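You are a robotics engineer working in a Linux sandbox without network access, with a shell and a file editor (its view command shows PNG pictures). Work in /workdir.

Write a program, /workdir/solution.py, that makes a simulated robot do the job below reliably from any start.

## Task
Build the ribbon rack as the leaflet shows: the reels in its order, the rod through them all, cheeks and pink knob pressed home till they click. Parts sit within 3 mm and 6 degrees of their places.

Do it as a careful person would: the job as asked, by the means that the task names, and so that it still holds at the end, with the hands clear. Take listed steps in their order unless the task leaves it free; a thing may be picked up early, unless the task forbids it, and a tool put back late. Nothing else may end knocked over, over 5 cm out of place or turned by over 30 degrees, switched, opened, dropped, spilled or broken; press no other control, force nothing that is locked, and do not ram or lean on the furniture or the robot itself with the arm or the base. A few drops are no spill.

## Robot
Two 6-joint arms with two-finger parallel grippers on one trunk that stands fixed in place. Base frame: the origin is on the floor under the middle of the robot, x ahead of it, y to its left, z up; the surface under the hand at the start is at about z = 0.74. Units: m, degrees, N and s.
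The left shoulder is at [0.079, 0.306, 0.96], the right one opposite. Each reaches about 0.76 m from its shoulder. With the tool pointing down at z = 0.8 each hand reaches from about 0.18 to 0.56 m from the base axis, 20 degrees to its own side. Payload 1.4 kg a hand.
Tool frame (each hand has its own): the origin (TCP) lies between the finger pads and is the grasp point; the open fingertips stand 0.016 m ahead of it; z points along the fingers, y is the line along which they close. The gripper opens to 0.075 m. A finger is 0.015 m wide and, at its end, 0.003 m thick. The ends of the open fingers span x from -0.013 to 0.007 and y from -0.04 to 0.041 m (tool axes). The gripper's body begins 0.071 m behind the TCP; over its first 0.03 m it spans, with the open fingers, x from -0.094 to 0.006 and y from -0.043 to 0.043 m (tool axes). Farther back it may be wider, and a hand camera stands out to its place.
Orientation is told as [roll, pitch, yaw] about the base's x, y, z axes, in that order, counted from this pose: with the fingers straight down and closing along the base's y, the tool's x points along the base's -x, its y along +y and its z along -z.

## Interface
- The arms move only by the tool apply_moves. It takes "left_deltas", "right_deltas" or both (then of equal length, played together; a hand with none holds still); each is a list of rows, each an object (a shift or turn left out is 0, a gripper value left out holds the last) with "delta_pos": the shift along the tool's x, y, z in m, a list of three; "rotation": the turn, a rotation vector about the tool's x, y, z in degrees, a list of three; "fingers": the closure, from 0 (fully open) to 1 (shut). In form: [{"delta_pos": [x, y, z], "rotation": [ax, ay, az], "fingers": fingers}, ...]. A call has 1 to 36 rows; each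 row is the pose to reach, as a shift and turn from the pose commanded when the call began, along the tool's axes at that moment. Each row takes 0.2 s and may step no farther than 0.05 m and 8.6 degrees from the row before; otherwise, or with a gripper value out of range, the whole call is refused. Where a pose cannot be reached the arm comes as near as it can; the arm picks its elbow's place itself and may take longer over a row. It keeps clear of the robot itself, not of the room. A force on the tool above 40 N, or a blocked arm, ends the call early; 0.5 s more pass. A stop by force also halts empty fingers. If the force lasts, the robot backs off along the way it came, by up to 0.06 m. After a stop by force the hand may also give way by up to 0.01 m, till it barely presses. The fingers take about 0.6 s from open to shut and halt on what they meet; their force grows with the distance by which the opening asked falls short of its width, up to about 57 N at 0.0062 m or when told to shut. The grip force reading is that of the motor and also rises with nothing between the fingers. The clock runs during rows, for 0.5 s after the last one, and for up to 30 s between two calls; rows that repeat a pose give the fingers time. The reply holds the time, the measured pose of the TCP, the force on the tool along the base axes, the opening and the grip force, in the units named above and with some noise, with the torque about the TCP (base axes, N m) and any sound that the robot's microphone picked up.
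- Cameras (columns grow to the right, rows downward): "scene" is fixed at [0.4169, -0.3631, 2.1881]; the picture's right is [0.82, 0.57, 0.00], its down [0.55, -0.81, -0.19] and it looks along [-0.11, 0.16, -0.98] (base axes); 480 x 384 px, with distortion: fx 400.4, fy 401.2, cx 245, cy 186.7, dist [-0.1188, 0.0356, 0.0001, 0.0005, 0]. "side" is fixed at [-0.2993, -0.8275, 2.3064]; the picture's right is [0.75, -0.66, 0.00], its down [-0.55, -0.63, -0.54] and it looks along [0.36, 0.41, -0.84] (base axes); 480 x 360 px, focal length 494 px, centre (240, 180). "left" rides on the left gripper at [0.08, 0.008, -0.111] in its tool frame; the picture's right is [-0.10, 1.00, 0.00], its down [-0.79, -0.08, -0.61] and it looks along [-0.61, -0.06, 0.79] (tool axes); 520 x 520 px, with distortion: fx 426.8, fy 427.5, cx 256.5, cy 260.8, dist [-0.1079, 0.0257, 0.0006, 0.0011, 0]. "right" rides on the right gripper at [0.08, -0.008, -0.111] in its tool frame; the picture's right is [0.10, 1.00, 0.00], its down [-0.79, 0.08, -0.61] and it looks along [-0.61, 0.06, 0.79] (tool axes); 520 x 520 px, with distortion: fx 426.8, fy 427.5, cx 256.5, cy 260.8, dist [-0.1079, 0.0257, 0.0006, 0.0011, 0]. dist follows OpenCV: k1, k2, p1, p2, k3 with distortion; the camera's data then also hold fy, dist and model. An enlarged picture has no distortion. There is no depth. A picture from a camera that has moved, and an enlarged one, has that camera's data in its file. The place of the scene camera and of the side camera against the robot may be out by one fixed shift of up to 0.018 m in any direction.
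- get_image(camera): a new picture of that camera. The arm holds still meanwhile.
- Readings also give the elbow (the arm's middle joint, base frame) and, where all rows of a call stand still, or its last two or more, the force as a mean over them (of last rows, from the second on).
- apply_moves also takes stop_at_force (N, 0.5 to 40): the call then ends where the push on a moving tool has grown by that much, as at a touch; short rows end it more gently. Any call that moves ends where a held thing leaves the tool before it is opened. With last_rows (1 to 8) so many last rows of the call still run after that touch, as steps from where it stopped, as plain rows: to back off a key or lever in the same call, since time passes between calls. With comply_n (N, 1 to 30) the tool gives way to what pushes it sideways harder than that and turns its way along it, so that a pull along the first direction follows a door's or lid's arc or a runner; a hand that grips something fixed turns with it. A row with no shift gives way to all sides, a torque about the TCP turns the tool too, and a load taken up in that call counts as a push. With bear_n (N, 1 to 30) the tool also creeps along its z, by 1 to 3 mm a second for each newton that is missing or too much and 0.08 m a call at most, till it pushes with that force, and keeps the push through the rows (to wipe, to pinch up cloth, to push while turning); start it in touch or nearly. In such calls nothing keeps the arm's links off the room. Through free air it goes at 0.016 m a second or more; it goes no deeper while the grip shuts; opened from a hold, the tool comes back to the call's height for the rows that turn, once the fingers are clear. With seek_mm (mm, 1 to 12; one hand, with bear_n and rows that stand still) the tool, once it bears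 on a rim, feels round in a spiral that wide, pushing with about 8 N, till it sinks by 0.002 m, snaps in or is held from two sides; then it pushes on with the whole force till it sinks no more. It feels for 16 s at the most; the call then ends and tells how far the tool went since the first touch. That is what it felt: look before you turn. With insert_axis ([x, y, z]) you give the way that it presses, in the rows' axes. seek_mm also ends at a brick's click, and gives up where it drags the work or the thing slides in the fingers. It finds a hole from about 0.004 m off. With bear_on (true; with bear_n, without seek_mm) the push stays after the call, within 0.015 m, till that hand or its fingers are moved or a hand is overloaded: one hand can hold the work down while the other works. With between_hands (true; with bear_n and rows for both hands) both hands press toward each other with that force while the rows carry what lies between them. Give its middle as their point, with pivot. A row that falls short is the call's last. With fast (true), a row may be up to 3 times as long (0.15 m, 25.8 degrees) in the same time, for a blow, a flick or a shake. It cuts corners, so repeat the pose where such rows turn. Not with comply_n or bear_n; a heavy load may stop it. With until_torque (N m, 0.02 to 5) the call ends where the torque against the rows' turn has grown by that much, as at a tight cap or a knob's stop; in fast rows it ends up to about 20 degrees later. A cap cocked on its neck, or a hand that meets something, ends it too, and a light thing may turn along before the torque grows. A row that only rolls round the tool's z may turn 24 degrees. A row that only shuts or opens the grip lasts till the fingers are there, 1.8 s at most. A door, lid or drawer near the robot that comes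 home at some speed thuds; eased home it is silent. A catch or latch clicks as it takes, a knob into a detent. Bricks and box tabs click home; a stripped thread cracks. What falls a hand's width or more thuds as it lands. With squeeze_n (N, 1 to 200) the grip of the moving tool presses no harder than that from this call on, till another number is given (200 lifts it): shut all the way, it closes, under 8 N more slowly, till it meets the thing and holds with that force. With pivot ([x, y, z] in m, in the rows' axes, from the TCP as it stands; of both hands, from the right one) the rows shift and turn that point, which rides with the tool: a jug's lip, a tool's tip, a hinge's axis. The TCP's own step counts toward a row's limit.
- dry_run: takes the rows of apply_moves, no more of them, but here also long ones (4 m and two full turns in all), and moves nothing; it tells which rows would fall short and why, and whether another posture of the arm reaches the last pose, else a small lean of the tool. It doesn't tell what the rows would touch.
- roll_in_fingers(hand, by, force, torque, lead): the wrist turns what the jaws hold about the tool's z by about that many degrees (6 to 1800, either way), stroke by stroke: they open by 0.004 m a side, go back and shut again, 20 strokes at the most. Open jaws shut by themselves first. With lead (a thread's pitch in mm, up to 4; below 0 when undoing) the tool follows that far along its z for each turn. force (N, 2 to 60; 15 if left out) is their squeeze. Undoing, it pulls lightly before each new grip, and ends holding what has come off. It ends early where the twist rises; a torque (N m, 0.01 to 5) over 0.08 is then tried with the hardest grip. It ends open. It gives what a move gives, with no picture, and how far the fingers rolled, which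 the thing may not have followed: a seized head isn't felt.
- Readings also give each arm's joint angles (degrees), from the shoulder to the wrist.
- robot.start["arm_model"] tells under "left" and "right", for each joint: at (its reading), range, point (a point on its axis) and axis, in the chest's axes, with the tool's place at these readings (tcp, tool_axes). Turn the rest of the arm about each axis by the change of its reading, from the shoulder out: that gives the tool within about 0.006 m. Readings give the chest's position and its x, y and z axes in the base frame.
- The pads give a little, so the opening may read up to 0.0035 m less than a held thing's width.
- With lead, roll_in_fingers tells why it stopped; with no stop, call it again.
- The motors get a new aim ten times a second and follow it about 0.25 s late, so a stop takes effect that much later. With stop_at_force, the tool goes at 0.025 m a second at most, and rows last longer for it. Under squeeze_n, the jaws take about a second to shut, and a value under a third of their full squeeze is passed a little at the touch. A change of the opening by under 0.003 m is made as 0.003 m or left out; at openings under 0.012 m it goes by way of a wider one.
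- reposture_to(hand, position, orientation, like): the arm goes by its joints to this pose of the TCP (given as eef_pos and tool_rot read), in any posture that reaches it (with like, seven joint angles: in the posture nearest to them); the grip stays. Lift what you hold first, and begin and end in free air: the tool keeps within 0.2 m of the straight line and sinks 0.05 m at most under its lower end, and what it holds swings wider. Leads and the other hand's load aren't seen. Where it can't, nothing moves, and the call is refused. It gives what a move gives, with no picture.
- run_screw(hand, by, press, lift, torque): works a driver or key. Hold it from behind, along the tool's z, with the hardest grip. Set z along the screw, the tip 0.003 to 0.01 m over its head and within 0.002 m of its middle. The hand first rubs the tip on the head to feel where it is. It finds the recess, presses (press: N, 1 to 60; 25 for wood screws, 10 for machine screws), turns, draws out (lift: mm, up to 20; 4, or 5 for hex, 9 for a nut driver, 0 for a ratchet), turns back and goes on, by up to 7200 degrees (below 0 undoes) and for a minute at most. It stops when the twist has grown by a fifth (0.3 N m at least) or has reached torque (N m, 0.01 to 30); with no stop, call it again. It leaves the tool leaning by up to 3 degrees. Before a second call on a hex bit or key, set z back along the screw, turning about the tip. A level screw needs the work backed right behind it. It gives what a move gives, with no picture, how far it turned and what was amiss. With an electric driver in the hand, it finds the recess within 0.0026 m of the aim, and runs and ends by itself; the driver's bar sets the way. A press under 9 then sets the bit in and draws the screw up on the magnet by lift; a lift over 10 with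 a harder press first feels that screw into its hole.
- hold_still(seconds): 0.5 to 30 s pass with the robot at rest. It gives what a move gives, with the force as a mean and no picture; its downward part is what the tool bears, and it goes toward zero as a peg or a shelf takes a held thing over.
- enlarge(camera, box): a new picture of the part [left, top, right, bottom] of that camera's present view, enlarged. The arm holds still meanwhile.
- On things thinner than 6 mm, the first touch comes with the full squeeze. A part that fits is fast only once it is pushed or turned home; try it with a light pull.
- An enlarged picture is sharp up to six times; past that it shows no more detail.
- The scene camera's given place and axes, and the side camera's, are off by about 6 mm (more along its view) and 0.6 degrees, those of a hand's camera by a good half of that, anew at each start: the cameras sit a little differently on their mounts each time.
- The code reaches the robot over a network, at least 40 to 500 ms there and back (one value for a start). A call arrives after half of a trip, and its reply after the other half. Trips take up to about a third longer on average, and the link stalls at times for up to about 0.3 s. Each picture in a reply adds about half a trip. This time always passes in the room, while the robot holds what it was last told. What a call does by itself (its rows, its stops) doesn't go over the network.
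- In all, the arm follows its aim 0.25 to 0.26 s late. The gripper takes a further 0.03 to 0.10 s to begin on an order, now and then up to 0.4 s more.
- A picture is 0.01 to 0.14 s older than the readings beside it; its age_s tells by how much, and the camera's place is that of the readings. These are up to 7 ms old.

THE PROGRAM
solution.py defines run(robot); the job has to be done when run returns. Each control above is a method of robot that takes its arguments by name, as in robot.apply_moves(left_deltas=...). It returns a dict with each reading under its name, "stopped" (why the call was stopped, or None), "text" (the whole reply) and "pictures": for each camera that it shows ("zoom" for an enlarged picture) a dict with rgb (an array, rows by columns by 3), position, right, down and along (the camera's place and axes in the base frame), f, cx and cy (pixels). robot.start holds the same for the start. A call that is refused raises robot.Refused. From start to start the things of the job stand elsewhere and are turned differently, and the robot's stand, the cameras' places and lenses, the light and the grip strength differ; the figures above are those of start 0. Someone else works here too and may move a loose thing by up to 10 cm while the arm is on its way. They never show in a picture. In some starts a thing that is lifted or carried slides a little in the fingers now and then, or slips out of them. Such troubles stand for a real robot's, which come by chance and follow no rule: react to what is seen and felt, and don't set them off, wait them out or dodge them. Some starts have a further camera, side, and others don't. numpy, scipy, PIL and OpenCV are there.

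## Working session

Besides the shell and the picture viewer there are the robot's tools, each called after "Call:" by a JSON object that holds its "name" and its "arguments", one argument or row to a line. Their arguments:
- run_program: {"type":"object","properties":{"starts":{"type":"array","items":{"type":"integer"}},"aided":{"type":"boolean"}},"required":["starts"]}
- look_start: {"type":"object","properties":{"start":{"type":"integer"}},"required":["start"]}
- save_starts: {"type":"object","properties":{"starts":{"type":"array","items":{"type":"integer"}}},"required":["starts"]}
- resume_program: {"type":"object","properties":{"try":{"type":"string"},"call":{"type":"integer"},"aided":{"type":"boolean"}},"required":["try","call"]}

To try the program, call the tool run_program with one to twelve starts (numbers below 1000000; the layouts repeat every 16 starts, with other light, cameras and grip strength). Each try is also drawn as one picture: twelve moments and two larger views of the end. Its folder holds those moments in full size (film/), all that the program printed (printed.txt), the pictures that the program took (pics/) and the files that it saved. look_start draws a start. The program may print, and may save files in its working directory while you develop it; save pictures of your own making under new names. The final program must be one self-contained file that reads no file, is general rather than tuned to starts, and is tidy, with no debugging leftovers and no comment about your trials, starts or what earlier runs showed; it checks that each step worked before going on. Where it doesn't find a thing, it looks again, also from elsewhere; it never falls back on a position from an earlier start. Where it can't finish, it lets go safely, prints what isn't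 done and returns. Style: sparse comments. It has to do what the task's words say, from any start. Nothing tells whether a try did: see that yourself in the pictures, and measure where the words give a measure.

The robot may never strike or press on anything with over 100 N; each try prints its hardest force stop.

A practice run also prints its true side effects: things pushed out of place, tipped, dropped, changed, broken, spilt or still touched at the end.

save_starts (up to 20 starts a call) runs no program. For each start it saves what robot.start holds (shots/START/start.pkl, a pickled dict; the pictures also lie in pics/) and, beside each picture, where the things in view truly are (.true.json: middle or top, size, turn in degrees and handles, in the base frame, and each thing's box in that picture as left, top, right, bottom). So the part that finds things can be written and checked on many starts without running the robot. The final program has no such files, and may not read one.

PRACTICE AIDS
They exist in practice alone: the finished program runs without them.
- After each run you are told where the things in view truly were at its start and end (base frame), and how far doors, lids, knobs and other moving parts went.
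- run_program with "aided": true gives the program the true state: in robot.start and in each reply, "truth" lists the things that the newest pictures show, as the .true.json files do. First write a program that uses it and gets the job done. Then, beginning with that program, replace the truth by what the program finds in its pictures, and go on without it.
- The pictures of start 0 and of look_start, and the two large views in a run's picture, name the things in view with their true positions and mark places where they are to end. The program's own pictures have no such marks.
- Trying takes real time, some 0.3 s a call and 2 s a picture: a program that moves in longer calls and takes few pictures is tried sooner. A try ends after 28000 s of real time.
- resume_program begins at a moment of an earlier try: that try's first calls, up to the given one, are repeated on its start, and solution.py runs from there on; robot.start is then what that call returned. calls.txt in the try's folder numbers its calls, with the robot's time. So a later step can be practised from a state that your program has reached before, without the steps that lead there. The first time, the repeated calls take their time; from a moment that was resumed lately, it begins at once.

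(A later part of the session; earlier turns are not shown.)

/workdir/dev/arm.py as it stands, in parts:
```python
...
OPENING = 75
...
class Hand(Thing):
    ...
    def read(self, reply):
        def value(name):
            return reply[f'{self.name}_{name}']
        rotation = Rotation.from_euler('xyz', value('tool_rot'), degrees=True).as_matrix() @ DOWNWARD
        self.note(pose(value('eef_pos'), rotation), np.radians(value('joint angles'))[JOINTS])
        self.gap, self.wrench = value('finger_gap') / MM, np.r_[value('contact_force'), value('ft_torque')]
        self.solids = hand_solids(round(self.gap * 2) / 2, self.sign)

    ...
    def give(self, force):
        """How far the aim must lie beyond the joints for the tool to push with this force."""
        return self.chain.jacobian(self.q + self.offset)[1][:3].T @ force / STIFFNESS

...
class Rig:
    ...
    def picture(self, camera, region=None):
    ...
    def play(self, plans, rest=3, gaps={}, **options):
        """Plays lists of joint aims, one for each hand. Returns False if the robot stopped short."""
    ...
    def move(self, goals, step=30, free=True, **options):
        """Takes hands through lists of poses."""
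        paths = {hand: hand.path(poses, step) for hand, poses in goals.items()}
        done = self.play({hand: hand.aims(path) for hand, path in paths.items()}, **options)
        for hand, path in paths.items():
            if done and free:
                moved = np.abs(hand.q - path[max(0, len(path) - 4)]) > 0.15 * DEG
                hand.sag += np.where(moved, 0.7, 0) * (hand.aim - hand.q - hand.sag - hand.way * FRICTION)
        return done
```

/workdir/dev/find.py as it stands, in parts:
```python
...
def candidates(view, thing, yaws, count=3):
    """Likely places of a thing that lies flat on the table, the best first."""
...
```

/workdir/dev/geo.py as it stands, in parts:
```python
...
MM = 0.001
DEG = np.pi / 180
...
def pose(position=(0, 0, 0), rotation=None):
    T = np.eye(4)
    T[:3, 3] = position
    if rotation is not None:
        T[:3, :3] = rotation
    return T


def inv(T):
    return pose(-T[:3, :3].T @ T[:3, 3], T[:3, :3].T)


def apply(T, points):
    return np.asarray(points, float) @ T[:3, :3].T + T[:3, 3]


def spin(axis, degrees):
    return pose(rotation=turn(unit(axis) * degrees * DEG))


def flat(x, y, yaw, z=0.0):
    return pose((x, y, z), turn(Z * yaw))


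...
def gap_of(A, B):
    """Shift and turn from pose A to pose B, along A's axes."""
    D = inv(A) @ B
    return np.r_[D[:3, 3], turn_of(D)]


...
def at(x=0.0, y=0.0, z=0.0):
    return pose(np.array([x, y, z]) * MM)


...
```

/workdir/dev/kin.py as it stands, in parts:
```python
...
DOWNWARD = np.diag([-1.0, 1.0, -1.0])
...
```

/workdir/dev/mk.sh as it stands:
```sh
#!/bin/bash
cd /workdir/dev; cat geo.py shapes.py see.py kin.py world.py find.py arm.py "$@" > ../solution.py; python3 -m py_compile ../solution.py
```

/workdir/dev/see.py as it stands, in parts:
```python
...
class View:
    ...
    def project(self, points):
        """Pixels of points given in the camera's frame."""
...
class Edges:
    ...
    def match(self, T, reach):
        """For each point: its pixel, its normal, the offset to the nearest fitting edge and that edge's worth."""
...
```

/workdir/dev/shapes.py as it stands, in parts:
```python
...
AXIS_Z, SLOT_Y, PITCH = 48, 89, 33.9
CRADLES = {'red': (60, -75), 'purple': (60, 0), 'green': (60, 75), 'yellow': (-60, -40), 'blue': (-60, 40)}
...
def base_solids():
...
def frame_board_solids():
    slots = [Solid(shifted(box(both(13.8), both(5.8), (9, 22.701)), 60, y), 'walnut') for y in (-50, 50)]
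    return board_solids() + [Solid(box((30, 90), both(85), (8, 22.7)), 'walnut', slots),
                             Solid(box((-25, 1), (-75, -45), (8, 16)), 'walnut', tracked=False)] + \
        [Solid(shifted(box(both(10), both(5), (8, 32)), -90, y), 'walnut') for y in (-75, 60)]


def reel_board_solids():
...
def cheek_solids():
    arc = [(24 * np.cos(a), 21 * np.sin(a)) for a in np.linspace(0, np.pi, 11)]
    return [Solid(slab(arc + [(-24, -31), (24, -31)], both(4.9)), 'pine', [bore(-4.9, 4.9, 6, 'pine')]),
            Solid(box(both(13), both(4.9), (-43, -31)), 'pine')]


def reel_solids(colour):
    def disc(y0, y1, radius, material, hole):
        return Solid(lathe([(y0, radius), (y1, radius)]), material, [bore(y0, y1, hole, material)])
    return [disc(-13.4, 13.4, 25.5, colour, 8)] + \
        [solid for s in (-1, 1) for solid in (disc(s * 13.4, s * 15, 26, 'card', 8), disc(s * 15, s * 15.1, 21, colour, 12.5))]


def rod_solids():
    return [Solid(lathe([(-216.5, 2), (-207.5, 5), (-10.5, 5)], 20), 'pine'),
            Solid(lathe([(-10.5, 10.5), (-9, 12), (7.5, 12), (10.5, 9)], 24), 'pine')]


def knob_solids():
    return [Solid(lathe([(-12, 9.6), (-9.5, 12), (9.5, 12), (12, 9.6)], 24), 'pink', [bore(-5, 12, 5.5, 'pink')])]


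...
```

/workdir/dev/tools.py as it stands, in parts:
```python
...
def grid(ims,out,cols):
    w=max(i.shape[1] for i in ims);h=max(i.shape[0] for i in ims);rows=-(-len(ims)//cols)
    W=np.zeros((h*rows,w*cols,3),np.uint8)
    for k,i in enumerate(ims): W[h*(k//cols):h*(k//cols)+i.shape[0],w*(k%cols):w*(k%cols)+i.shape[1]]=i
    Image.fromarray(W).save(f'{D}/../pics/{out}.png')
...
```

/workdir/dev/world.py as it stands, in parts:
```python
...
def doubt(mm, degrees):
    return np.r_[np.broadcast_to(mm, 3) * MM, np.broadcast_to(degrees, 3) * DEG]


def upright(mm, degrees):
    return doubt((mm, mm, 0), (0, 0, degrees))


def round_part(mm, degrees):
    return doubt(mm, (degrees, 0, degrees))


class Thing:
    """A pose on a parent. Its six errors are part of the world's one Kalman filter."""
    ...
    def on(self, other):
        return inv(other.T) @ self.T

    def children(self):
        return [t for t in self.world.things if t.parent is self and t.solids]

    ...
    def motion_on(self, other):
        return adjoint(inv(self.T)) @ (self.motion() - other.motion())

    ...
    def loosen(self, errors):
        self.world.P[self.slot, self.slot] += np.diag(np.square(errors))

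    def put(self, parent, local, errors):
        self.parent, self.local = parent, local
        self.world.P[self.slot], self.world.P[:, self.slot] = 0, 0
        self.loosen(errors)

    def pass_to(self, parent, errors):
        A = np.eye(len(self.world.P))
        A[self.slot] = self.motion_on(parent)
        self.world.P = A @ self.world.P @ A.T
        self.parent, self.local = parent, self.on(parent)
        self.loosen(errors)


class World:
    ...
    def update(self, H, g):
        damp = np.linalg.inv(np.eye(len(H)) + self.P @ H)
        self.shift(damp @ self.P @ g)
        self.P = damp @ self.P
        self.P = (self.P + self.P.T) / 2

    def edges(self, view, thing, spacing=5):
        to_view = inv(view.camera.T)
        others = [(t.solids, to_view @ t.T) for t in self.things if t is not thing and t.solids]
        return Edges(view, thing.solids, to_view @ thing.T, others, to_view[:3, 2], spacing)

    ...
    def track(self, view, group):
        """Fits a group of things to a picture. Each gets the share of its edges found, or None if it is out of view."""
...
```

Call:
{"name": "run_program", "arguments": {
  "starts": [3,7],
  "aided": true
}}

```text
start 3: the program ran to its end; ended at 202 s after 78 calls; force stops 0; side effects: none; picture: runs/011_start3/film.png
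truly, at the start (base frame, m): ribbon rack base middle [0.509, 0.02, 0.759], turned -112.0 degrees; red ribbon reel middle [0.533, -0.371, 0.775], turned -3.0 degrees; yellow ribbon reel middle [0.415, -0.328, 0.775], turned -3.0 degrees; green ribbon reel middle [0.542, -0.221, 0.775], turned -3.0 degrees; blue ribbon reel middle [0.42, -0.248, 0.775], turned -3.0 degrees; purple ribbon reel middle [0.537, -0.296, 0.775], turned -3.0 degrees; rack rod middle [0.388, 0.337, 0.774], turned 7.0 degrees; rack cheek middle [0.532, 0.402, 0.782], turned -83.0 degrees; rack cheek middle [0.544, 0.302, 0.782], turned -83.0 degrees; end knob middle [0.474, 0.284, 0.764], turned 7.0 degrees; ribbon rack frame parts board middle [0.479, 0.345, 0.756], turned -83.0 degrees; ribbon rack reel parts board middle [0.477, -0.292, 0.754], turned -93.0 degrees
truly, at the end (base frame, m): ribbon rack base middle [0.509, 0.02, 0.759], turned -112.0 degrees; red ribbon reel middle [0.533, -0.371, 0.775], turned -3.0 degrees; yellow ribbon reel middle [0.415, -0.328, 0.775], turned -3.0 degrees; green ribbon reel middle [0.542, -0.221, 0.775], turned -3.0 degrees; blue ribbon reel middle [0.42, -0.248, 0.775], turned -3.0 degrees; purple ribbon reel middle [0.537, -0.296, 0.775], turned -3.0 degrees; rack rod middle [0.388, 0.337, 0.774], turned 7.0 degrees; rack cheek middle [0.532, 0.402, 0.782], turned -83.0 degrees; rack cheek middle [0.544, 0.302, 0.782], turned -83.0 degrees; end knob middle [0.474, 0.284, 0.764], turned 7.0 degrees; ribbon rack reel parts board middle [0.477, -0.292, 0.754], turned -93.0 degrees; ribbon rack frame parts board middle [0.479, 0.345, 0.756], turned -83.0 degrees; doll quilt middle [0.691, -0.532, 0.759], its own corners [[0.667, -0.575, 0.741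], [0.602, -0.521, 0.741], [0.822, -0.533, 0.741], [0.774, -0.647, 0.741]], 26% lying open; leaflet middle [0.805, 0.061, 0.873], turned -75.0 degrees
 0.71  3.64 -0.33  0.49 -0.02]
small1 [ 0.41 -1.48  0.11  0.47  0.19 -0.29] [-1.   -1.46 -0.15  0.41 -0.01 -0.32]
small2 [ 0.05  1.21  0.67 -0.31 -0.12  0.37] [-0.24  0.86  0.31 -0.45  0.19 -0.12]
dither [-0.54  1.45  2.06 -0.04  0.16 -0.16] [0.39 0.37 1.06 0.45 0.41 0.47]
down [-1.54 -0.23 -1.31  0.1  -0.3   0.  ] [-0.02 -0.2  -0.1  -0.1   0.   -0.  ]
big [ 3.18  1.49 -0.79  0.09  0.56 -0.39] [ 0.09  0.13 -1.25  0.15 -0.06  0.19]
small0 [-3.53 -0.92 -0.21 -0.18 -0.67  0.26] [ 3.57  0.09  3.06  0.14  0.64 -0.04]
small1 [ 2.29  1.13  0.88  0.26  0.54 -0.3 ] [-1.04  0.44  0.96 -0.16  0.04 -0.05]
small2 [-0.45 -0.44 -0.35 -0.21 -0.26 -0.22] [-0.68 -2.55  0.95  0.64  0.14 -0.05]
dither [-1.49 -0.48 -0.52  0.27 -0.41  0.36] [-0.65  0.42  1.09 -0.14 -0.06  0.11]
down [-0.63 -0.61  2.15 -0.    0.    0.  ] [-1.56 -0.02  1.7   0.1  -0.1  -0.  ]
small0 [ 0.32  0.49 -0.41 -0.19 -0.06  0.17] [ 1.63  0.12  2.92 -0.23  0.43 -0.16]
small1 [ 0.96 -2.19 -0.84  0.58  0.34  0.07] [-2.13 -0.94 -1.32  0.32 -0.19  0.41]
small2 [ 0.68 -0.03  1.46 -0.15 -0.06 -0.02] [ 1.36  0.46  1.04 -0.28  0.02  0.03]
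dither [-1.41  1.85 -0.47 -0.05 -0.28  0.12] [ 0.04  0.5  -1.71  0.15 -0.13  0.  ]
down [ 0.08 -0.2  -0.44  0.1  -0.1  -0.  ] [-0.8  -0.67 -3.19 -0.08 -0.5   0.11]
small0 [ 0.04  1.99  0.39 -0.21  0.32  0.34] [-1.58  1.32 -0.82 -0.21 -0.23 -0.19]
small1 [ 0.21  0.39  1.17 -0.37 -0.28 -0.24] [ 1.35 -2.15 -0.09  0.26  0.17  0.1 ]
small2 [-0.54 -0.21 -1.11  0.46  0.12 -0.14] [-1.29  2.81 -1.82 -0.28 -0.03 -0.09]
dither [ 2.67 -0.67  2.11 -0.04  0.4   0.12] [ 1.01 -1.15  0.18  0.21 -0.26 -0.29]
down [-0.61  0.    0.06 -0.03 -0.2  -0.1 ] [-0.35 -0.23 -1.35 -0.2  -0.4   0.01]
small0 [-0.88  0.31 -0.84  0.06  0.15  0.11] [-2.69 -1.88 -0.94 -0.07 -0.27  0.27]
small1 [ 1.31 -0.55  0.76 -0.22 -0.16 -0.17] [ 3.27 -1.64  0.29  0.46  0.32 -0.03]
small2 [ 0.52 -0.69 -0.58  0.49  0.15  0.21] [-0.52  1.49 -1.07 -0.47 -0.08 -0.12]
dither [ 1.1  -0.4   1.15 -0.33  0.42 -0.11] [-0.32 -2.41 -1.68  0.45 -0.37 -0.47]
down [-0.94  0.29  0.76  0.17 -0.5  -0.1 ] [-0.51  0.18 -1.32 -0.1  -0.5   0.01]
small0 [-0.84 -0.64 -0.39 -0.12  0.28 -0.01] [ 0.1  -1.48 -1.    0.09  0.25 -0.26]
small1 [ 1.99  0.7   1.04 -0.19  0.28  0.09] [ 1.91  0.11  1.16 -0.09  0.25 -0.16]
small2 [-1.26  0.77 -0.1   0.01 -0.22  0.1 ] [ 1.31 -1.88  0.9   0.61  0.15 -0.16]
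dither [-0.7  -0.18  0.67 -0.19  0.16  0.11] [-1.44  1.83  0.6  -0.03 -0.01 -0.07]
down [-1.82  0.07 -2.81  0.07 -0.2  -0.1 ] [-1.53  0.9   0.48 -0.02 -0.1  -0.1 ]

start 7: the program ran to its end; ended at 201 s after 78 calls; force stops 0; side effects: none; picture: runs/011_start7/film.png
truly, at the start (base frame, m): ribbon rack base middle [0.518, -0.138, 0.759], turned -84.0 degrees; red ribbon reel middle [0.512, -0.533, 0.775], turned 1.0 degrees; yellow ribbon reel middle [0.392, -0.499, 0.775], turned 1.0 degrees; green ribbon reel middle [0.511, -0.383, 0.775], turned 1.0 degrees; blue ribbon reel middle [0.391, -0.419, 0.775], turned 1.0 degrees; purple ribbon reel middle [0.511, -0.458, 0.775], turned 1.0 degrees; rack rod middle [0.364, 0.163, 0.774], turned 5.0 degrees; rack cheek middle [0.51, 0.223, 0.782], turned -85.0 degrees; rack cheek middle [0.519, 0.123, 0.782], turned -85.0 degrees; end knob middle [0.449, 0.107, 0.764], turned 5.0 degrees; ribbon rack frame parts board middle [0.455, 0.168, 0.756], turned -85.0 degrees; ribbon rack reel parts board middle [0.451, -0.458, 0.754], turned -89.0 degrees
truly, at the end (base frame, m): ribbon rack base middle [0.518, -0.138, 0.759], turned -84.0 degrees; red ribbon reel middle [0.512, -0.533, 0.775], turned 1.0 degrees; yellow ribbon reel middle [0.392, -0.499, 0.775], turned 1.0 degrees; green ribbon reel middle [0.511, -0.383, 0.775], turned 1.0 degrees; blue ribbon reel middle [0.391, -0.419, 0.775], turned 1.0 degrees; purple ribbon reel middle [0.511, -0.458, 0.775], turned 1.0 degrees; rack rod middle [0.364, 0.163, 0.774], turned 5.0 degrees; rack cheek middle [0.51, 0.223, 0.782], turned -85.0 degrees; rack cheek middle [0.519, 0.123, 0.782], turned -85.0 degrees; end knob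 middle [0.449, 0.107, 0.764], turned 5.0 degrees; ribbon rack frame parts board middle [0.455, 0.168, 0.756], turned -85.0 degrees; ribbon rack reel parts board middle [0.451, -0.458, 0.754], turned -89.0 degrees; leaflet middle [0.762, -0.165, 0.873], turned -78.0 degrees
-0.35 -0.14 -0.17 -0.04]
small1 [ 0.26  0.86  1.72 -0.41  0.05  0.02] [ 0.9  -1.13  0.64  0.26  0.03 -0.03]
small2 [-0.49 -2.22 -0.27  0.69 -0.05  0.02] [ 1.19  0.28 -0.14 -0.17  0.33 -0.13]
dither [-3.01  1.23 -1.04  0.1  -0.87 -0.18] [-1.57 -1.37  0.    0.13 -0.19 -0.01]
down [-2.14 -0.75 -1.26  0.1  -0.3   0.  ] [-0.23  0.1   0.27  0.   -0.2   0.  ]
big [ 0.25  1.73  0.21 -0.33 -0.21  0.36] [-1.25 -3.62 -1.41  0.11 -0.04  0.45]
small0 [-0.35  0.35 -0.35  0.38  0.04 -0.05] [-0.35 -0.36  0.11 -0.04 -0.31 -0.22]
small1 [-0.35  0.35 -0.36 -0.32 -0.16 -0.05] [ 1.74  0.15  0.37  0.26  0.39 -0.23]
small2 [-0.08  0.06 -0.26  0.4   0.03 -0.23] [-0.37 -0.66  0.56 -0.28 -0.11  0.14]
dither [-1.43 -1.49  0.38 -0.02 -0.2   0.  ] [ 4.04  1.38  1.52  0.1   0.63 -0.16]
down [ 0.58  0.01  0.08 -0.06  0.1   0.09] [ 0.38  0.39 -1.45  0.06  0.1  -0.09]
small0 [-1.18  1.21  1.06 -0.23 -0.31 -0.56] [ 0.19  1.95  0.44 -0.13  0.31 -0.18]
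small1 [-1.05 -3.47 -1.21  0.41 -0.11 -0.01] [ 2.46  1.6   2.03 -0.13  0.11 -0.19]
small2 [-1.6   0.92 -0.39 -0.35 -0.21 -0.38] [ 0.62  1.64  0.68 -0.13 -0.19 -0.19]
dither [ 0.91 -1.84 -0.65  0.16  0.07 -0.16] [-0.82  2.18  0.38  0.23  0.12 -0.18]
down [ 3.3   1.    0.46 -0.2   0.6   0.01] [-2.96 -0.27 -1.76  0.04 -0.3   0.09]
small0 [-2.93 -1.8  -1.4   0.6  -0.45  0.03] [-0.49  2.2   0.17  0.42 -0.14 -0.14]
small1 [ 2.21  3.02  0.53 -0.79  0.35 -0.16] [ 1.79  0.71  0.53 -0.21  0.26  0.23]
small2 [-0.71 -3.25 -1.01  0.59 -0.05  0.21] [-1.49 -1.4  -0.36  0.1  -0.24  0.04]
dither [-2.58 -0.04  0.55  0.03 -0.52 -0.39] [ 1.24  1.59  1.96 -0.26  0.21 -0.12]
down [ 1.63  0.12  0.89 -0.    0.   -0.  ] [-1.31  0.35 -0.71 -0.   -0.4  -0.01]
small0 [-1.75 -0.49 -0.17  0.01 -0.34 -0.62] [-0.13 -0.43  0.99  0.14  0.08  0.4 ]
small1 [-1.52 -0.2  -0.4   0.37 -0.13 -0.08] [ 0.69  1.07  0.62 -0.25  0.28  0.22]
small2 [ 0.68  0.99  0.19 -0.45 -0.12  0.1 ] [ 0.45 -1.13  0.84  0.23 -0.12 -0.06]
dither [-1.18 -0.19  0.19 -0.01 -0.07  0.12] [-1.33  0.95 -1.78 -0.12 -0.29 -0.15]
down [ 1.25  0.25  0.47 -0.05  0.3   0.08] [-1.32  0.7  -0.93 -0.04 -0.3  -0.09]
small0 [-4.45 -0.12 -0.18  0.08 -0.74  0.16] [ 0.11 -0.52  0.45  0.04  0.35 -0.06]
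small1 [ 0.6   0.59 -0.18 -0.2   0.06 -0.02] [ 0.39 -1.52  0.32  0.23 -0.14  0.12]
small2 [ 0.83 -1.51 -0.18  0.65  0.26 -0.11] [-1.71  2.36 -0.59 -0.4  -0.15 -0.15]
dither [ 1.17  1.72  0.93 -0.56  0.24 -0.01] [ 0.41  0.69 -0.91 -0.    0.02  0.08]
down [ 1.76 -0.3  -0.22 -0.02  0.1   0.18] [ 0.25 -0.62 -0.87  0.04  0.2   0.09]
```

```bash
cd /workdir/dev; cat > t15.py <<'E'
from tools import *
import matplotlib; matplotlib.use('Agg'); import matplotlib.pyplot as plt
fig,ax=plt.subplots(3,6,figsize=(20,11))
for f in glob.glob('../runs/011*/data.pkl'):
    d=pickle.load(open(f,'rb'))
    for side in('left','right'):
        e=[x for x in d if x[1]==side];A=np.degrees([x[2] for x in e]);Q=np.degrees([x[3] for x in e]);tag=np.array([x[0] for x in e])[1:]
        dq=np.diff(Q,axis=0);lag=(A-Q)[1:];pre=A[1:]-Q[:-1]
        sm=np.char.startswith(tag,'small')
        for j in range(6):
            ax[0,j].plot(dq[sm,j],lag[sm,j],'.');ax[0,j].set_xlim(-2,2);ax[0,j].grid(True)
            ax[1,j].plot(pre[sm,j],dq[sm,j],'.');ax[1,j].set_xlim(-3,3);ax[1,j].set_ylim(-1.5,1.5);ax[1,j].grid(True)
            if 'start3' in f and side=='left': ax[2,j].plot(lag[:,j],'.-');ax[2,j].plot(np.clip(dq[:,j],-1,1),'x');ax[2,j].grid(True)
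plt.tight_layout();plt.savefig('../pics/m1.png',dpi=90)
E
python3 t15.py
```

```text
Traceback (most recent call last):
  File "/workdir/dev/t15.py", line 2, in <module>
    import matplotlib; matplotlib.use('Agg'); import matplotlib.pyplot as plt
    ^^^^^^^^^^^^^^^^^
ModuleNotFoundError: No module named 'matplotlib'
```

View /workdir/pics/m1.png

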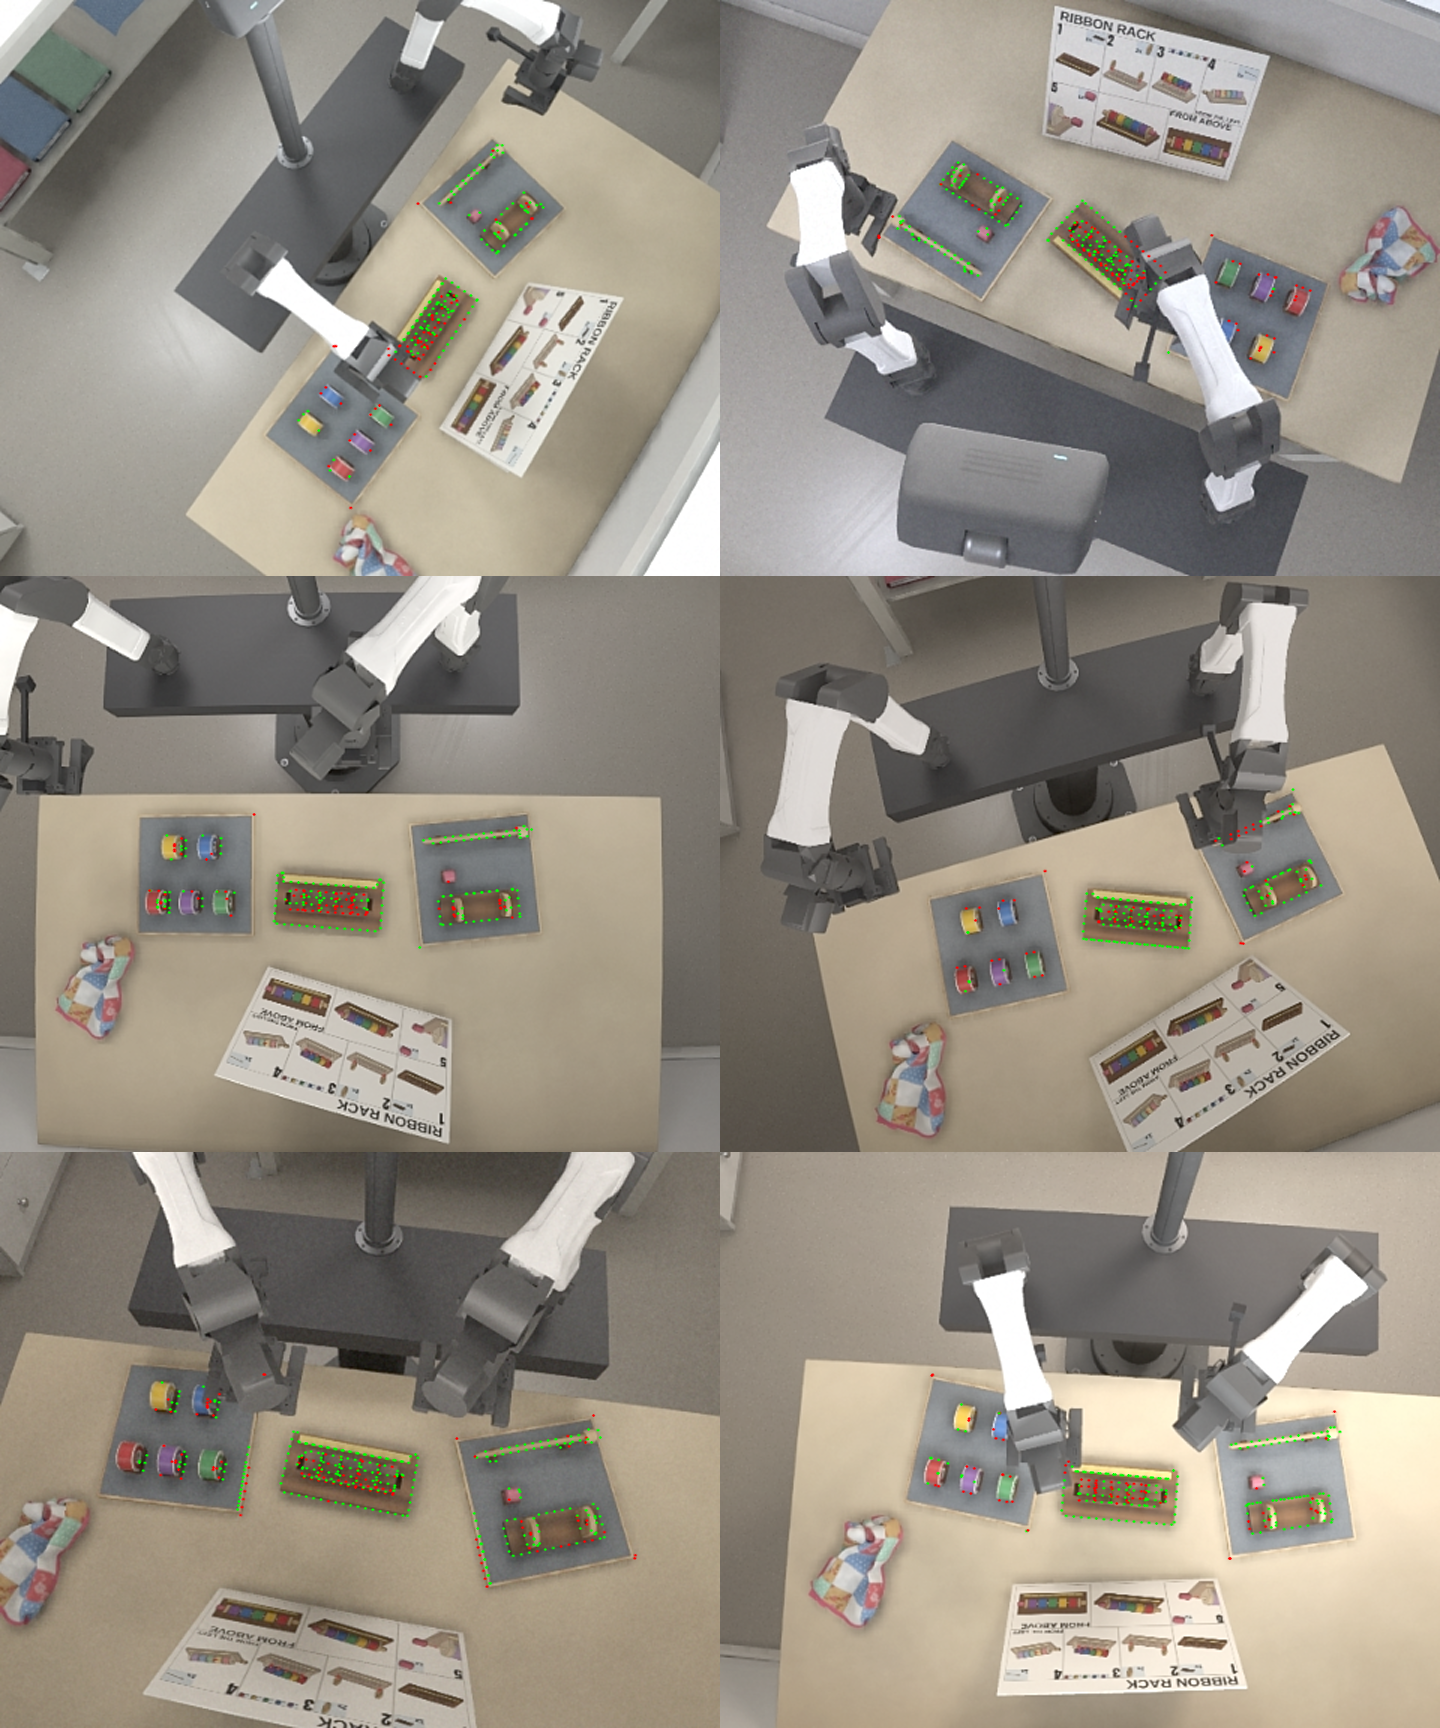

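```bash
cd /workdir/dev; cat >> tools.py <<'E'
def scatter(sets,xr,yr,title='',size=(260,260),gs=(1,.5)):
    im=np.full((size[1],size[0],3),255,np.uint8);f=lambda x,y:(int((x-xr[0])/(xr[1]-xr[0])*size[0]),int((yr[1]-y)/(yr[1]-yr[0])*size[1]))
    for x in np.arange(np.ceil(xr[0]/gs[0]),xr[1]/gs[0])*gs[0]: cv2.line(im,f(x,yr[0]),f(x,yr[1]),(120,)*3 if x==0 else (220,)*3)
    for y in np.arange(np.ceil(yr[0]/gs[1]),yr[1]/gs[1])*gs[1]: cv2.line(im,f(xr[0],y),f(xr[1],y),(120,)*3 if y==0 else (220,)*3)
    for (xs,ys),c in zip(sets,[(220,0,0),(0,150,0),(0,0,255),(200,130,0),(150,0,150),(0,0,0)]*3):
        for x,y in zip(xs,ys): cv2.circle(im,f(x,y),2,c,-1)
    cv2.putText(im,title,(3,12),0,.4,(0,0,0));cv2.rectangle(im,(0,0),(size[0]-1,size[1]-1),(0,0,0));return im
E
cat > t15.py <<'E'
from tools import *
S=[]
for f in glob.glob('../runs/011*/data.pkl'):
    d=pickle.load(open(f,'rb'))
    for side in('left','right'):
        e=[x for x in d if x[1]==side];A=np.degrees([x[2] for x in e]);Q=np.degrees([x[3] for x in e]);tag=np.array([x[0] for x in e])[1:]
        sm=np.char.startswith(tag,'small')
        S.append((np.diff(Q,axis=0)[sm],(A-Q)[1:][sm],(A[1:]-Q[:-1])[sm]))
grid([scatter([(s[0][:,j],s[1][:,j]) for s in S],(-2,2),(-2.2,2.2),f'J{j+1} lag vs dq') for j in range(6)]+[scatter([(s[2][:,j],s[0][:,j]) for s in S],(-3,3),(-1.5,1.5),f'J{j+1} dq vs pre') for j in range(6)],'m1',6)
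E
python3 t15.py
```

```text
(no output)
```

View /workdir/pics/m1.png

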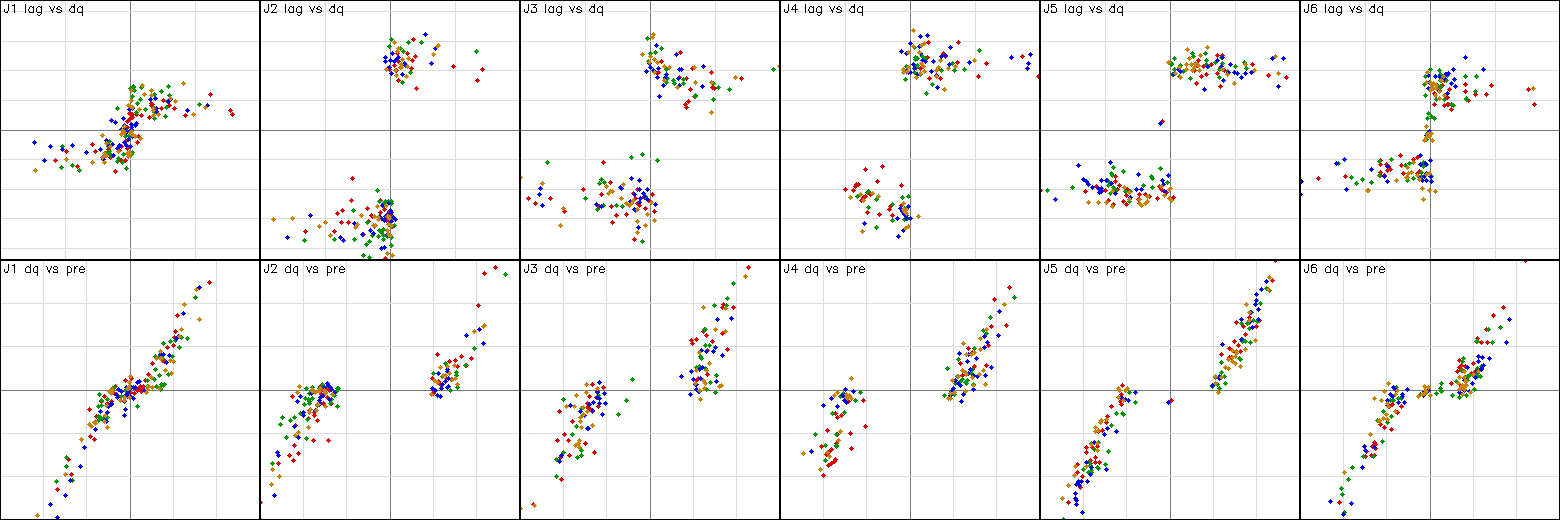

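```bash
cd /workdir/dev; sed -i 's/^FRICTION = .*/FRICTION = np.radians([0.42, 1.3, 1.05, 1.15, 1.08, 0.68])/; s/np.where(moved, 0.7, 0)/np.where(moved, 0.3, 0)/' arm.py
cat > dbg.py <<'E'
import pickle, time, traceback
np.set_printoptions(precision=1,suppress=True,linewidth=200)
_out=open('out.txt','w')
def say(*a): print(*a,file=_out,flush=True)
class Tap:
    def __init__(s,robot): s.r=robot;s.start=robot.start;s.log=[('start',{},robot.start)];s.Refused=robot.Refused;globals()['TAP']=s
    def __getattr__(s,name):
        def f(**k):
            r=getattr(s.r,name)(**k);s.log.append((name,k,r))
            ex=[l for l in r['text'].split('\n') if not l.startswith(('left_','right_','chest','time_s','taken')) and 'allow' not in l and 'times' not in l]
            if ex: say('  !',len(s.log)-1,ex)
            return r
        return f
    def save(s): pickle.dump(s.log,open('log.pkl','wb'))
def mmdeg(d): return d*np.r_[[1000]*3,[1/DEG]*3]
def sig(a,b): G=a.motion_on(b);return mmdeg(np.sqrt(np.abs(np.diag(G@a.world.P@G.T))))
def _overlay(view,sets,s=1.5,gamma=0.7):
    im=cv2.resize((255*(view.rgb/255.)**gamma).astype(np.uint8),None,fx=s,fy=s,interpolation=cv2.INTER_CUBIC)
    for e,T in sets:
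        if not len(e.points): continue
        px,n,off,w=e.match(T,2)
        for p,o,ww,vg in zip(px,off,w,e.vague):
            cv2.circle(im,tuple(int(v) for v in ((p+.5)*s-.5)*16),12,(0,255,0) if ww>.25 and abs(o)<1.5 else ((255,200,0) if vg else (255,0,0)),-1,cv2.LINE_AA,4)
    return im
_track=World.track
def _dtrack(self,view,group,*a,**k):
    before=[t.on(view.camera) for t in group];t0=time.process_time()
    r=_track(self,view,group,*a,**k);n=len(TAP.log)-1
    say(f'    {n} {view.camera.name}:',' '.join(f'{t.name}={t.support:.2f}' for t in group if t.support is not None),'moved',mmdeg(gap_of(before[0],group[0].on(view.camera))),f'{time.process_time()-t0:.1f}s')
    view.sets=getattr(view,'sets',[])+[(self.edges(view,t),t.on(view.camera)) for t in group]
    cv2.imwrite(f'ov_{n:03d}.jpg',_overlay(view,view.sets)[...,::-1])
    return r
World.track=_dtrack
E
cat > cell.py <<'E'
# ---------------------------------------------------------------- the work place

def grip(yaw=0, lean=0, tilt=0):
    """Fingers down, turned by yaw, leant away from the camera, and tilted about the part's axis."""
    return spin(Y, -tilt) @ spin(Z, yaw) @ spin(Y, -lean) @ pose(rotation=DOWNWARD)


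def raised(T, mm):
    return at(z=mm) @ T


class Cell(Rig):
    def __init__(self, robot):
        super().__init__(robot)
        world, away = self.world, flat(5, 0, 0)
        self.table = world.table
        self.base = Thing(world, 'base', base_solids(), self.table, away)
        self.frame_board = Thing(world, 'frame board', frame_board_solids(), self.table, away)
        self.reel_board = Thing(world, 'reel board', reel_board_solids(), self.table, away)
        self.cheeks = [Thing(world, 'cheek', cheek_solids(), self.frame_board, at(60, y, 53.7), doubt(0.5, 1)) for y in (50, -50)]
        self.rod = Thing(world, 'rod', rod_solids(), self.frame_board, at(-90, 106.5, 34), round_part((0.7, 2, 0.5), 0.3))
        self.knob = Thing(world, 'knob', knob_solids(), self.frame_board, at(-12, -60, 24), round_part(1, 1))
        self.reels = {colour: Thing(world, colour + ' reel', reel_solids(colour), self.reel_board, at(x, y, 35), round_part(0.6, 1))
                      for colour, (x, y) in CRADLES.items()}

    def parking(self, hand):
        return pose((0.25, hand.sign * 0.55, 0.95)) @ grip(hand.sign * 30)

    def region(self, view, centre, radius):
        seen = apply(inv(view.camera.T), centre)
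        half = min(radius * MM * view.f[0] / seen[2], view.height / 2 - 1) * np.array([view.width / view.height, 1])
        middle = np.clip(view.project(seen), half, np.array([view.width, view.height]) - half)
        return np.r_[middle - half, middle + half]

    def look(self, camera, *things, region=None):
        view = self.picture(camera, region)
        for thing in things:
            self.world.track(view, [thing] + ([] if thing in self.hands else thing.children()))
        return view

    def survey(self):
        self.move({hand: [self.parking(hand)] for hand in self.hands}, gaps={hand: OPENING for hand in self.hands})
        scene = self.fixed[0]
        view = self.picture(scene)
        for thing in (self.base, self.frame_board, self.reel_board):
            thing.put(self.table, candidates(view, thing, np.arange(-45, 46, 6))[0][1], upright(40, 5))
            self.world.track(view, [thing] + thing.children())
            self.look(scene, thing, region=self.region(view, thing.T[:3, 3], 190))
        for hand in self.hands:
            self.look(hand.camera, hand)


E
python3 - <<'E'
s=open('/workdir/dev/cell.py').read()
s=s.replace("""            thing.put(self.table, candidates(view, thing, np.arange(-45, 46, 6))[0][1], upright(40, 5))
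""","""            self.pin(thing, scene, candidates(view, thing, np.arange(-45, 46, 6))[0][1], upright(5, 3))
""")
s=s.replace("""    def survey(self):""","""    def pin(self, thing, camera, local, errors):
        \"\"\"Sets a thing on the table where a camera saw it, so that it shares that camera's error.\"\"\"
        thing.put(self.table, local, upright(300, 30))
        G = thing.motion_on(camera)[[0, 1, 5]] / errors[[0, 1, 5], None]
        self.world.update(G.T @ G, np.zeros(G.shape[1]))

    def survey(self):""")
open('/workdir/dev/cell.py','w').write(s)
E
cat > e6.py <<'E'
def run(robot):
    robot=Tap(robot);c=Cell(robot);L,R=c.hands
    def err(t,G): return mmdeg(gap_of(G,t.T))
    try:
        c.survey();say('mount',[mmdeg(gap_of(h.mount,h.camera.local)) for h in c.hands])
        ck=c.cheeks[0];g=at(z=6)@grip(0,20);fb=c.frame_board
        for up in (70,25):
            G=raised(ck.T@g,up);c.move({L:[G]},gaps={L:40});c.look(L.camera,fb);say(up,err(L,raised(ck.T@g,up)),sig(ck,L))
        c.move({L:[ck.T@g]},step=6);c.look(L.camera,fb);say(0,err(L,ck.T@g))
        c.move({L:[ck.T@g]},step=6);say(0,err(L,ck.T@g))
        c.play({L:[L.aim]*3},gaps={L:0});fb.loosen(upright(1,.5));c.look(L.camera,fb);say('gap',L.gap,err(L,ck.T@g))
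        ck.pass_to(L,doubt(.5,1))
        c.move({L:[raised(L.T,25)]},step=4);c.look(L.camera,fb,ck);say('lifted',mmdeg(gap_of(inv(g),ck.local)),sig(ck,L))
        def seat(up): return c.base.T@at(0,SLOT_Y,AXIS_Z+up)
        def watch(): return c.base.T@at(0,-20,75)@grip(90,15)
        c.move({L:[raised(L.T,30),seat(50)@inv(ck.local)],R:[raised(watch(),60)]});c.look(L.camera,c.base,ck);c.look(R.camera,c.base,ck)
        say(50,err(ck,seat(50)),sig(ck,c.base),sig(ck,L))
        for up in (25,17,16):
            c.move({L:[seat(up)@inv(ck.local)],R:[watch()]},step=5);c.look(L.camera,c.base,ck);v=c.look(R.camera,c.base,ck)
            say(up,err(ck,seat(up)),sig(ck,c.base),sig(ck,L))
        c.look(R.camera,c.base,ck,region=c.region(v,ck.T[:3,3]-Z*.02,45))
        for up in (10,5,0,-5):
            c.move({L:[seat(up)@inv(ck.local)]},step=2,free=False);c.base.loosen(upright(1,.5));ck.loosen(doubt(.3,.5));c.look(L.camera,c.base,ck);v=c.look(R.camera,c.base,ck)
            say(up,err(ck,seat(0)),L.wrench)
        aim=L.aim.copy()
        for F in (5,10,15,20,25):
            c.play({L:list(np.linspace(L.aim,aim+L.give(-F*Z),4)[1:])});c.base.loosen(upright(1,.5));ck.loosen(doubt(1,1));L.loosen(np.ones(6)*.3*DEG)
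            c.look(L.camera,c.base,ck);v=c.look(R.camera,c.base,ck)
            say('F',F,err(ck,seat(0)),L.wrench,np.degrees(L.aim-L.q),np.degrees(L.offset),mmdeg(gap_of(inv(g),ck.local)))
            if 'click' in c.heard: break
        c.play({L:list(np.linspace(L.aim,L.q,4)[1:])});c.play({L:[L.aim]*3},gaps={L:35});ck.pass_to(c.base,doubt(.5,1))
        c.move({L:[raised(L.T,60)]},step=10);c.look(L.camera,c.base);c.look(R.camera,c.base);say('end',err(ck,seat(0)))
    except Exception: say(traceback.format_exc())
    finally: robot.save()
E
./mk.sh cell.py dbg.py e6.py
```

```text
(no output)
```

Call:
{"name": "run_program", "arguments": {
  "starts": [4],
  "aided": true
}}

```text
start 4: the program ran to its end; ended at 81 s after 63 calls; force stops 0; side effects: none; picture: runs/012_start4/film.png
truly, at the start (base frame, m): ribbon rack base middle [0.385, 0.003, 0.759], turned -94.0 degrees; red ribbon reel middle [0.413, -0.391, 0.775], turned 2.0 degrees; yellow ribbon reel middle [0.292, -0.359, 0.775], turned 2.0 degrees; green ribbon reel middle [0.409, -0.241, 0.775], turned 2.0 degrees; blue ribbon reel middle [0.29, -0.279, 0.775], turned 2.0 degrees; purple ribbon reel middle [0.411, -0.316, 0.775], turned 2.0 degrees; rack rod middle [0.297, 0.331, 0.774], turned 17.0 degrees; rack cheek middle [0.427, 0.42, 0.782], turned -73.0 degrees; rack cheek middle [0.457, 0.324, 0.782], turned -73.0 degrees; end knob middle [0.391, 0.293, 0.764], turned 17.0 degrees; ribbon rack reel parts board middle [0.351, -0.317, 0.754], turned -88.0 degrees; ribbon rack frame parts board middle [0.385, 0.354, 0.756], turned -73.0 degrees
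truly, at the end (base frame, m): ribbon rack base middle [0.386, 0.003, 0.759], turned -94.0 degrees; red ribbon reel middle [0.413, -0.391, 0.775], turned 2.0 degrees; yellow ribbon reel middle [0.292, -0.359, 0.775], turned 2.0 degrees; green ribbon reel middle [0.409, -0.241, 0.775], turned 2.0 degrees; blue ribbon reel middle [0.29, -0.279, 0.775], turned 2.0 degrees; purple ribbon reel middle [0.411, -0.316, 0.775], turned 2.0 degrees; rack rod middle [0.297, 0.33, 0.774], turned 17.0 degrees; rack cheek middle [0.406, 0.108, 0.784], turned -94.0 degrees; rack cheek middle [0.457, 0.324, 0.782], turned -73.0 degrees; end knob middle [0.391, 0.293, 0.764], turned 17.0 degrees; ribbon rack frame parts board middle [0.385, 0.354, 0.756], turned -73.0 degrees; ribbon rack reel parts board middle [0.351, -0.317, 0.754], turned -88.0 degrees; leaflet middle [0.72, 0.015, 0.873], turned -93.0 degrees
```

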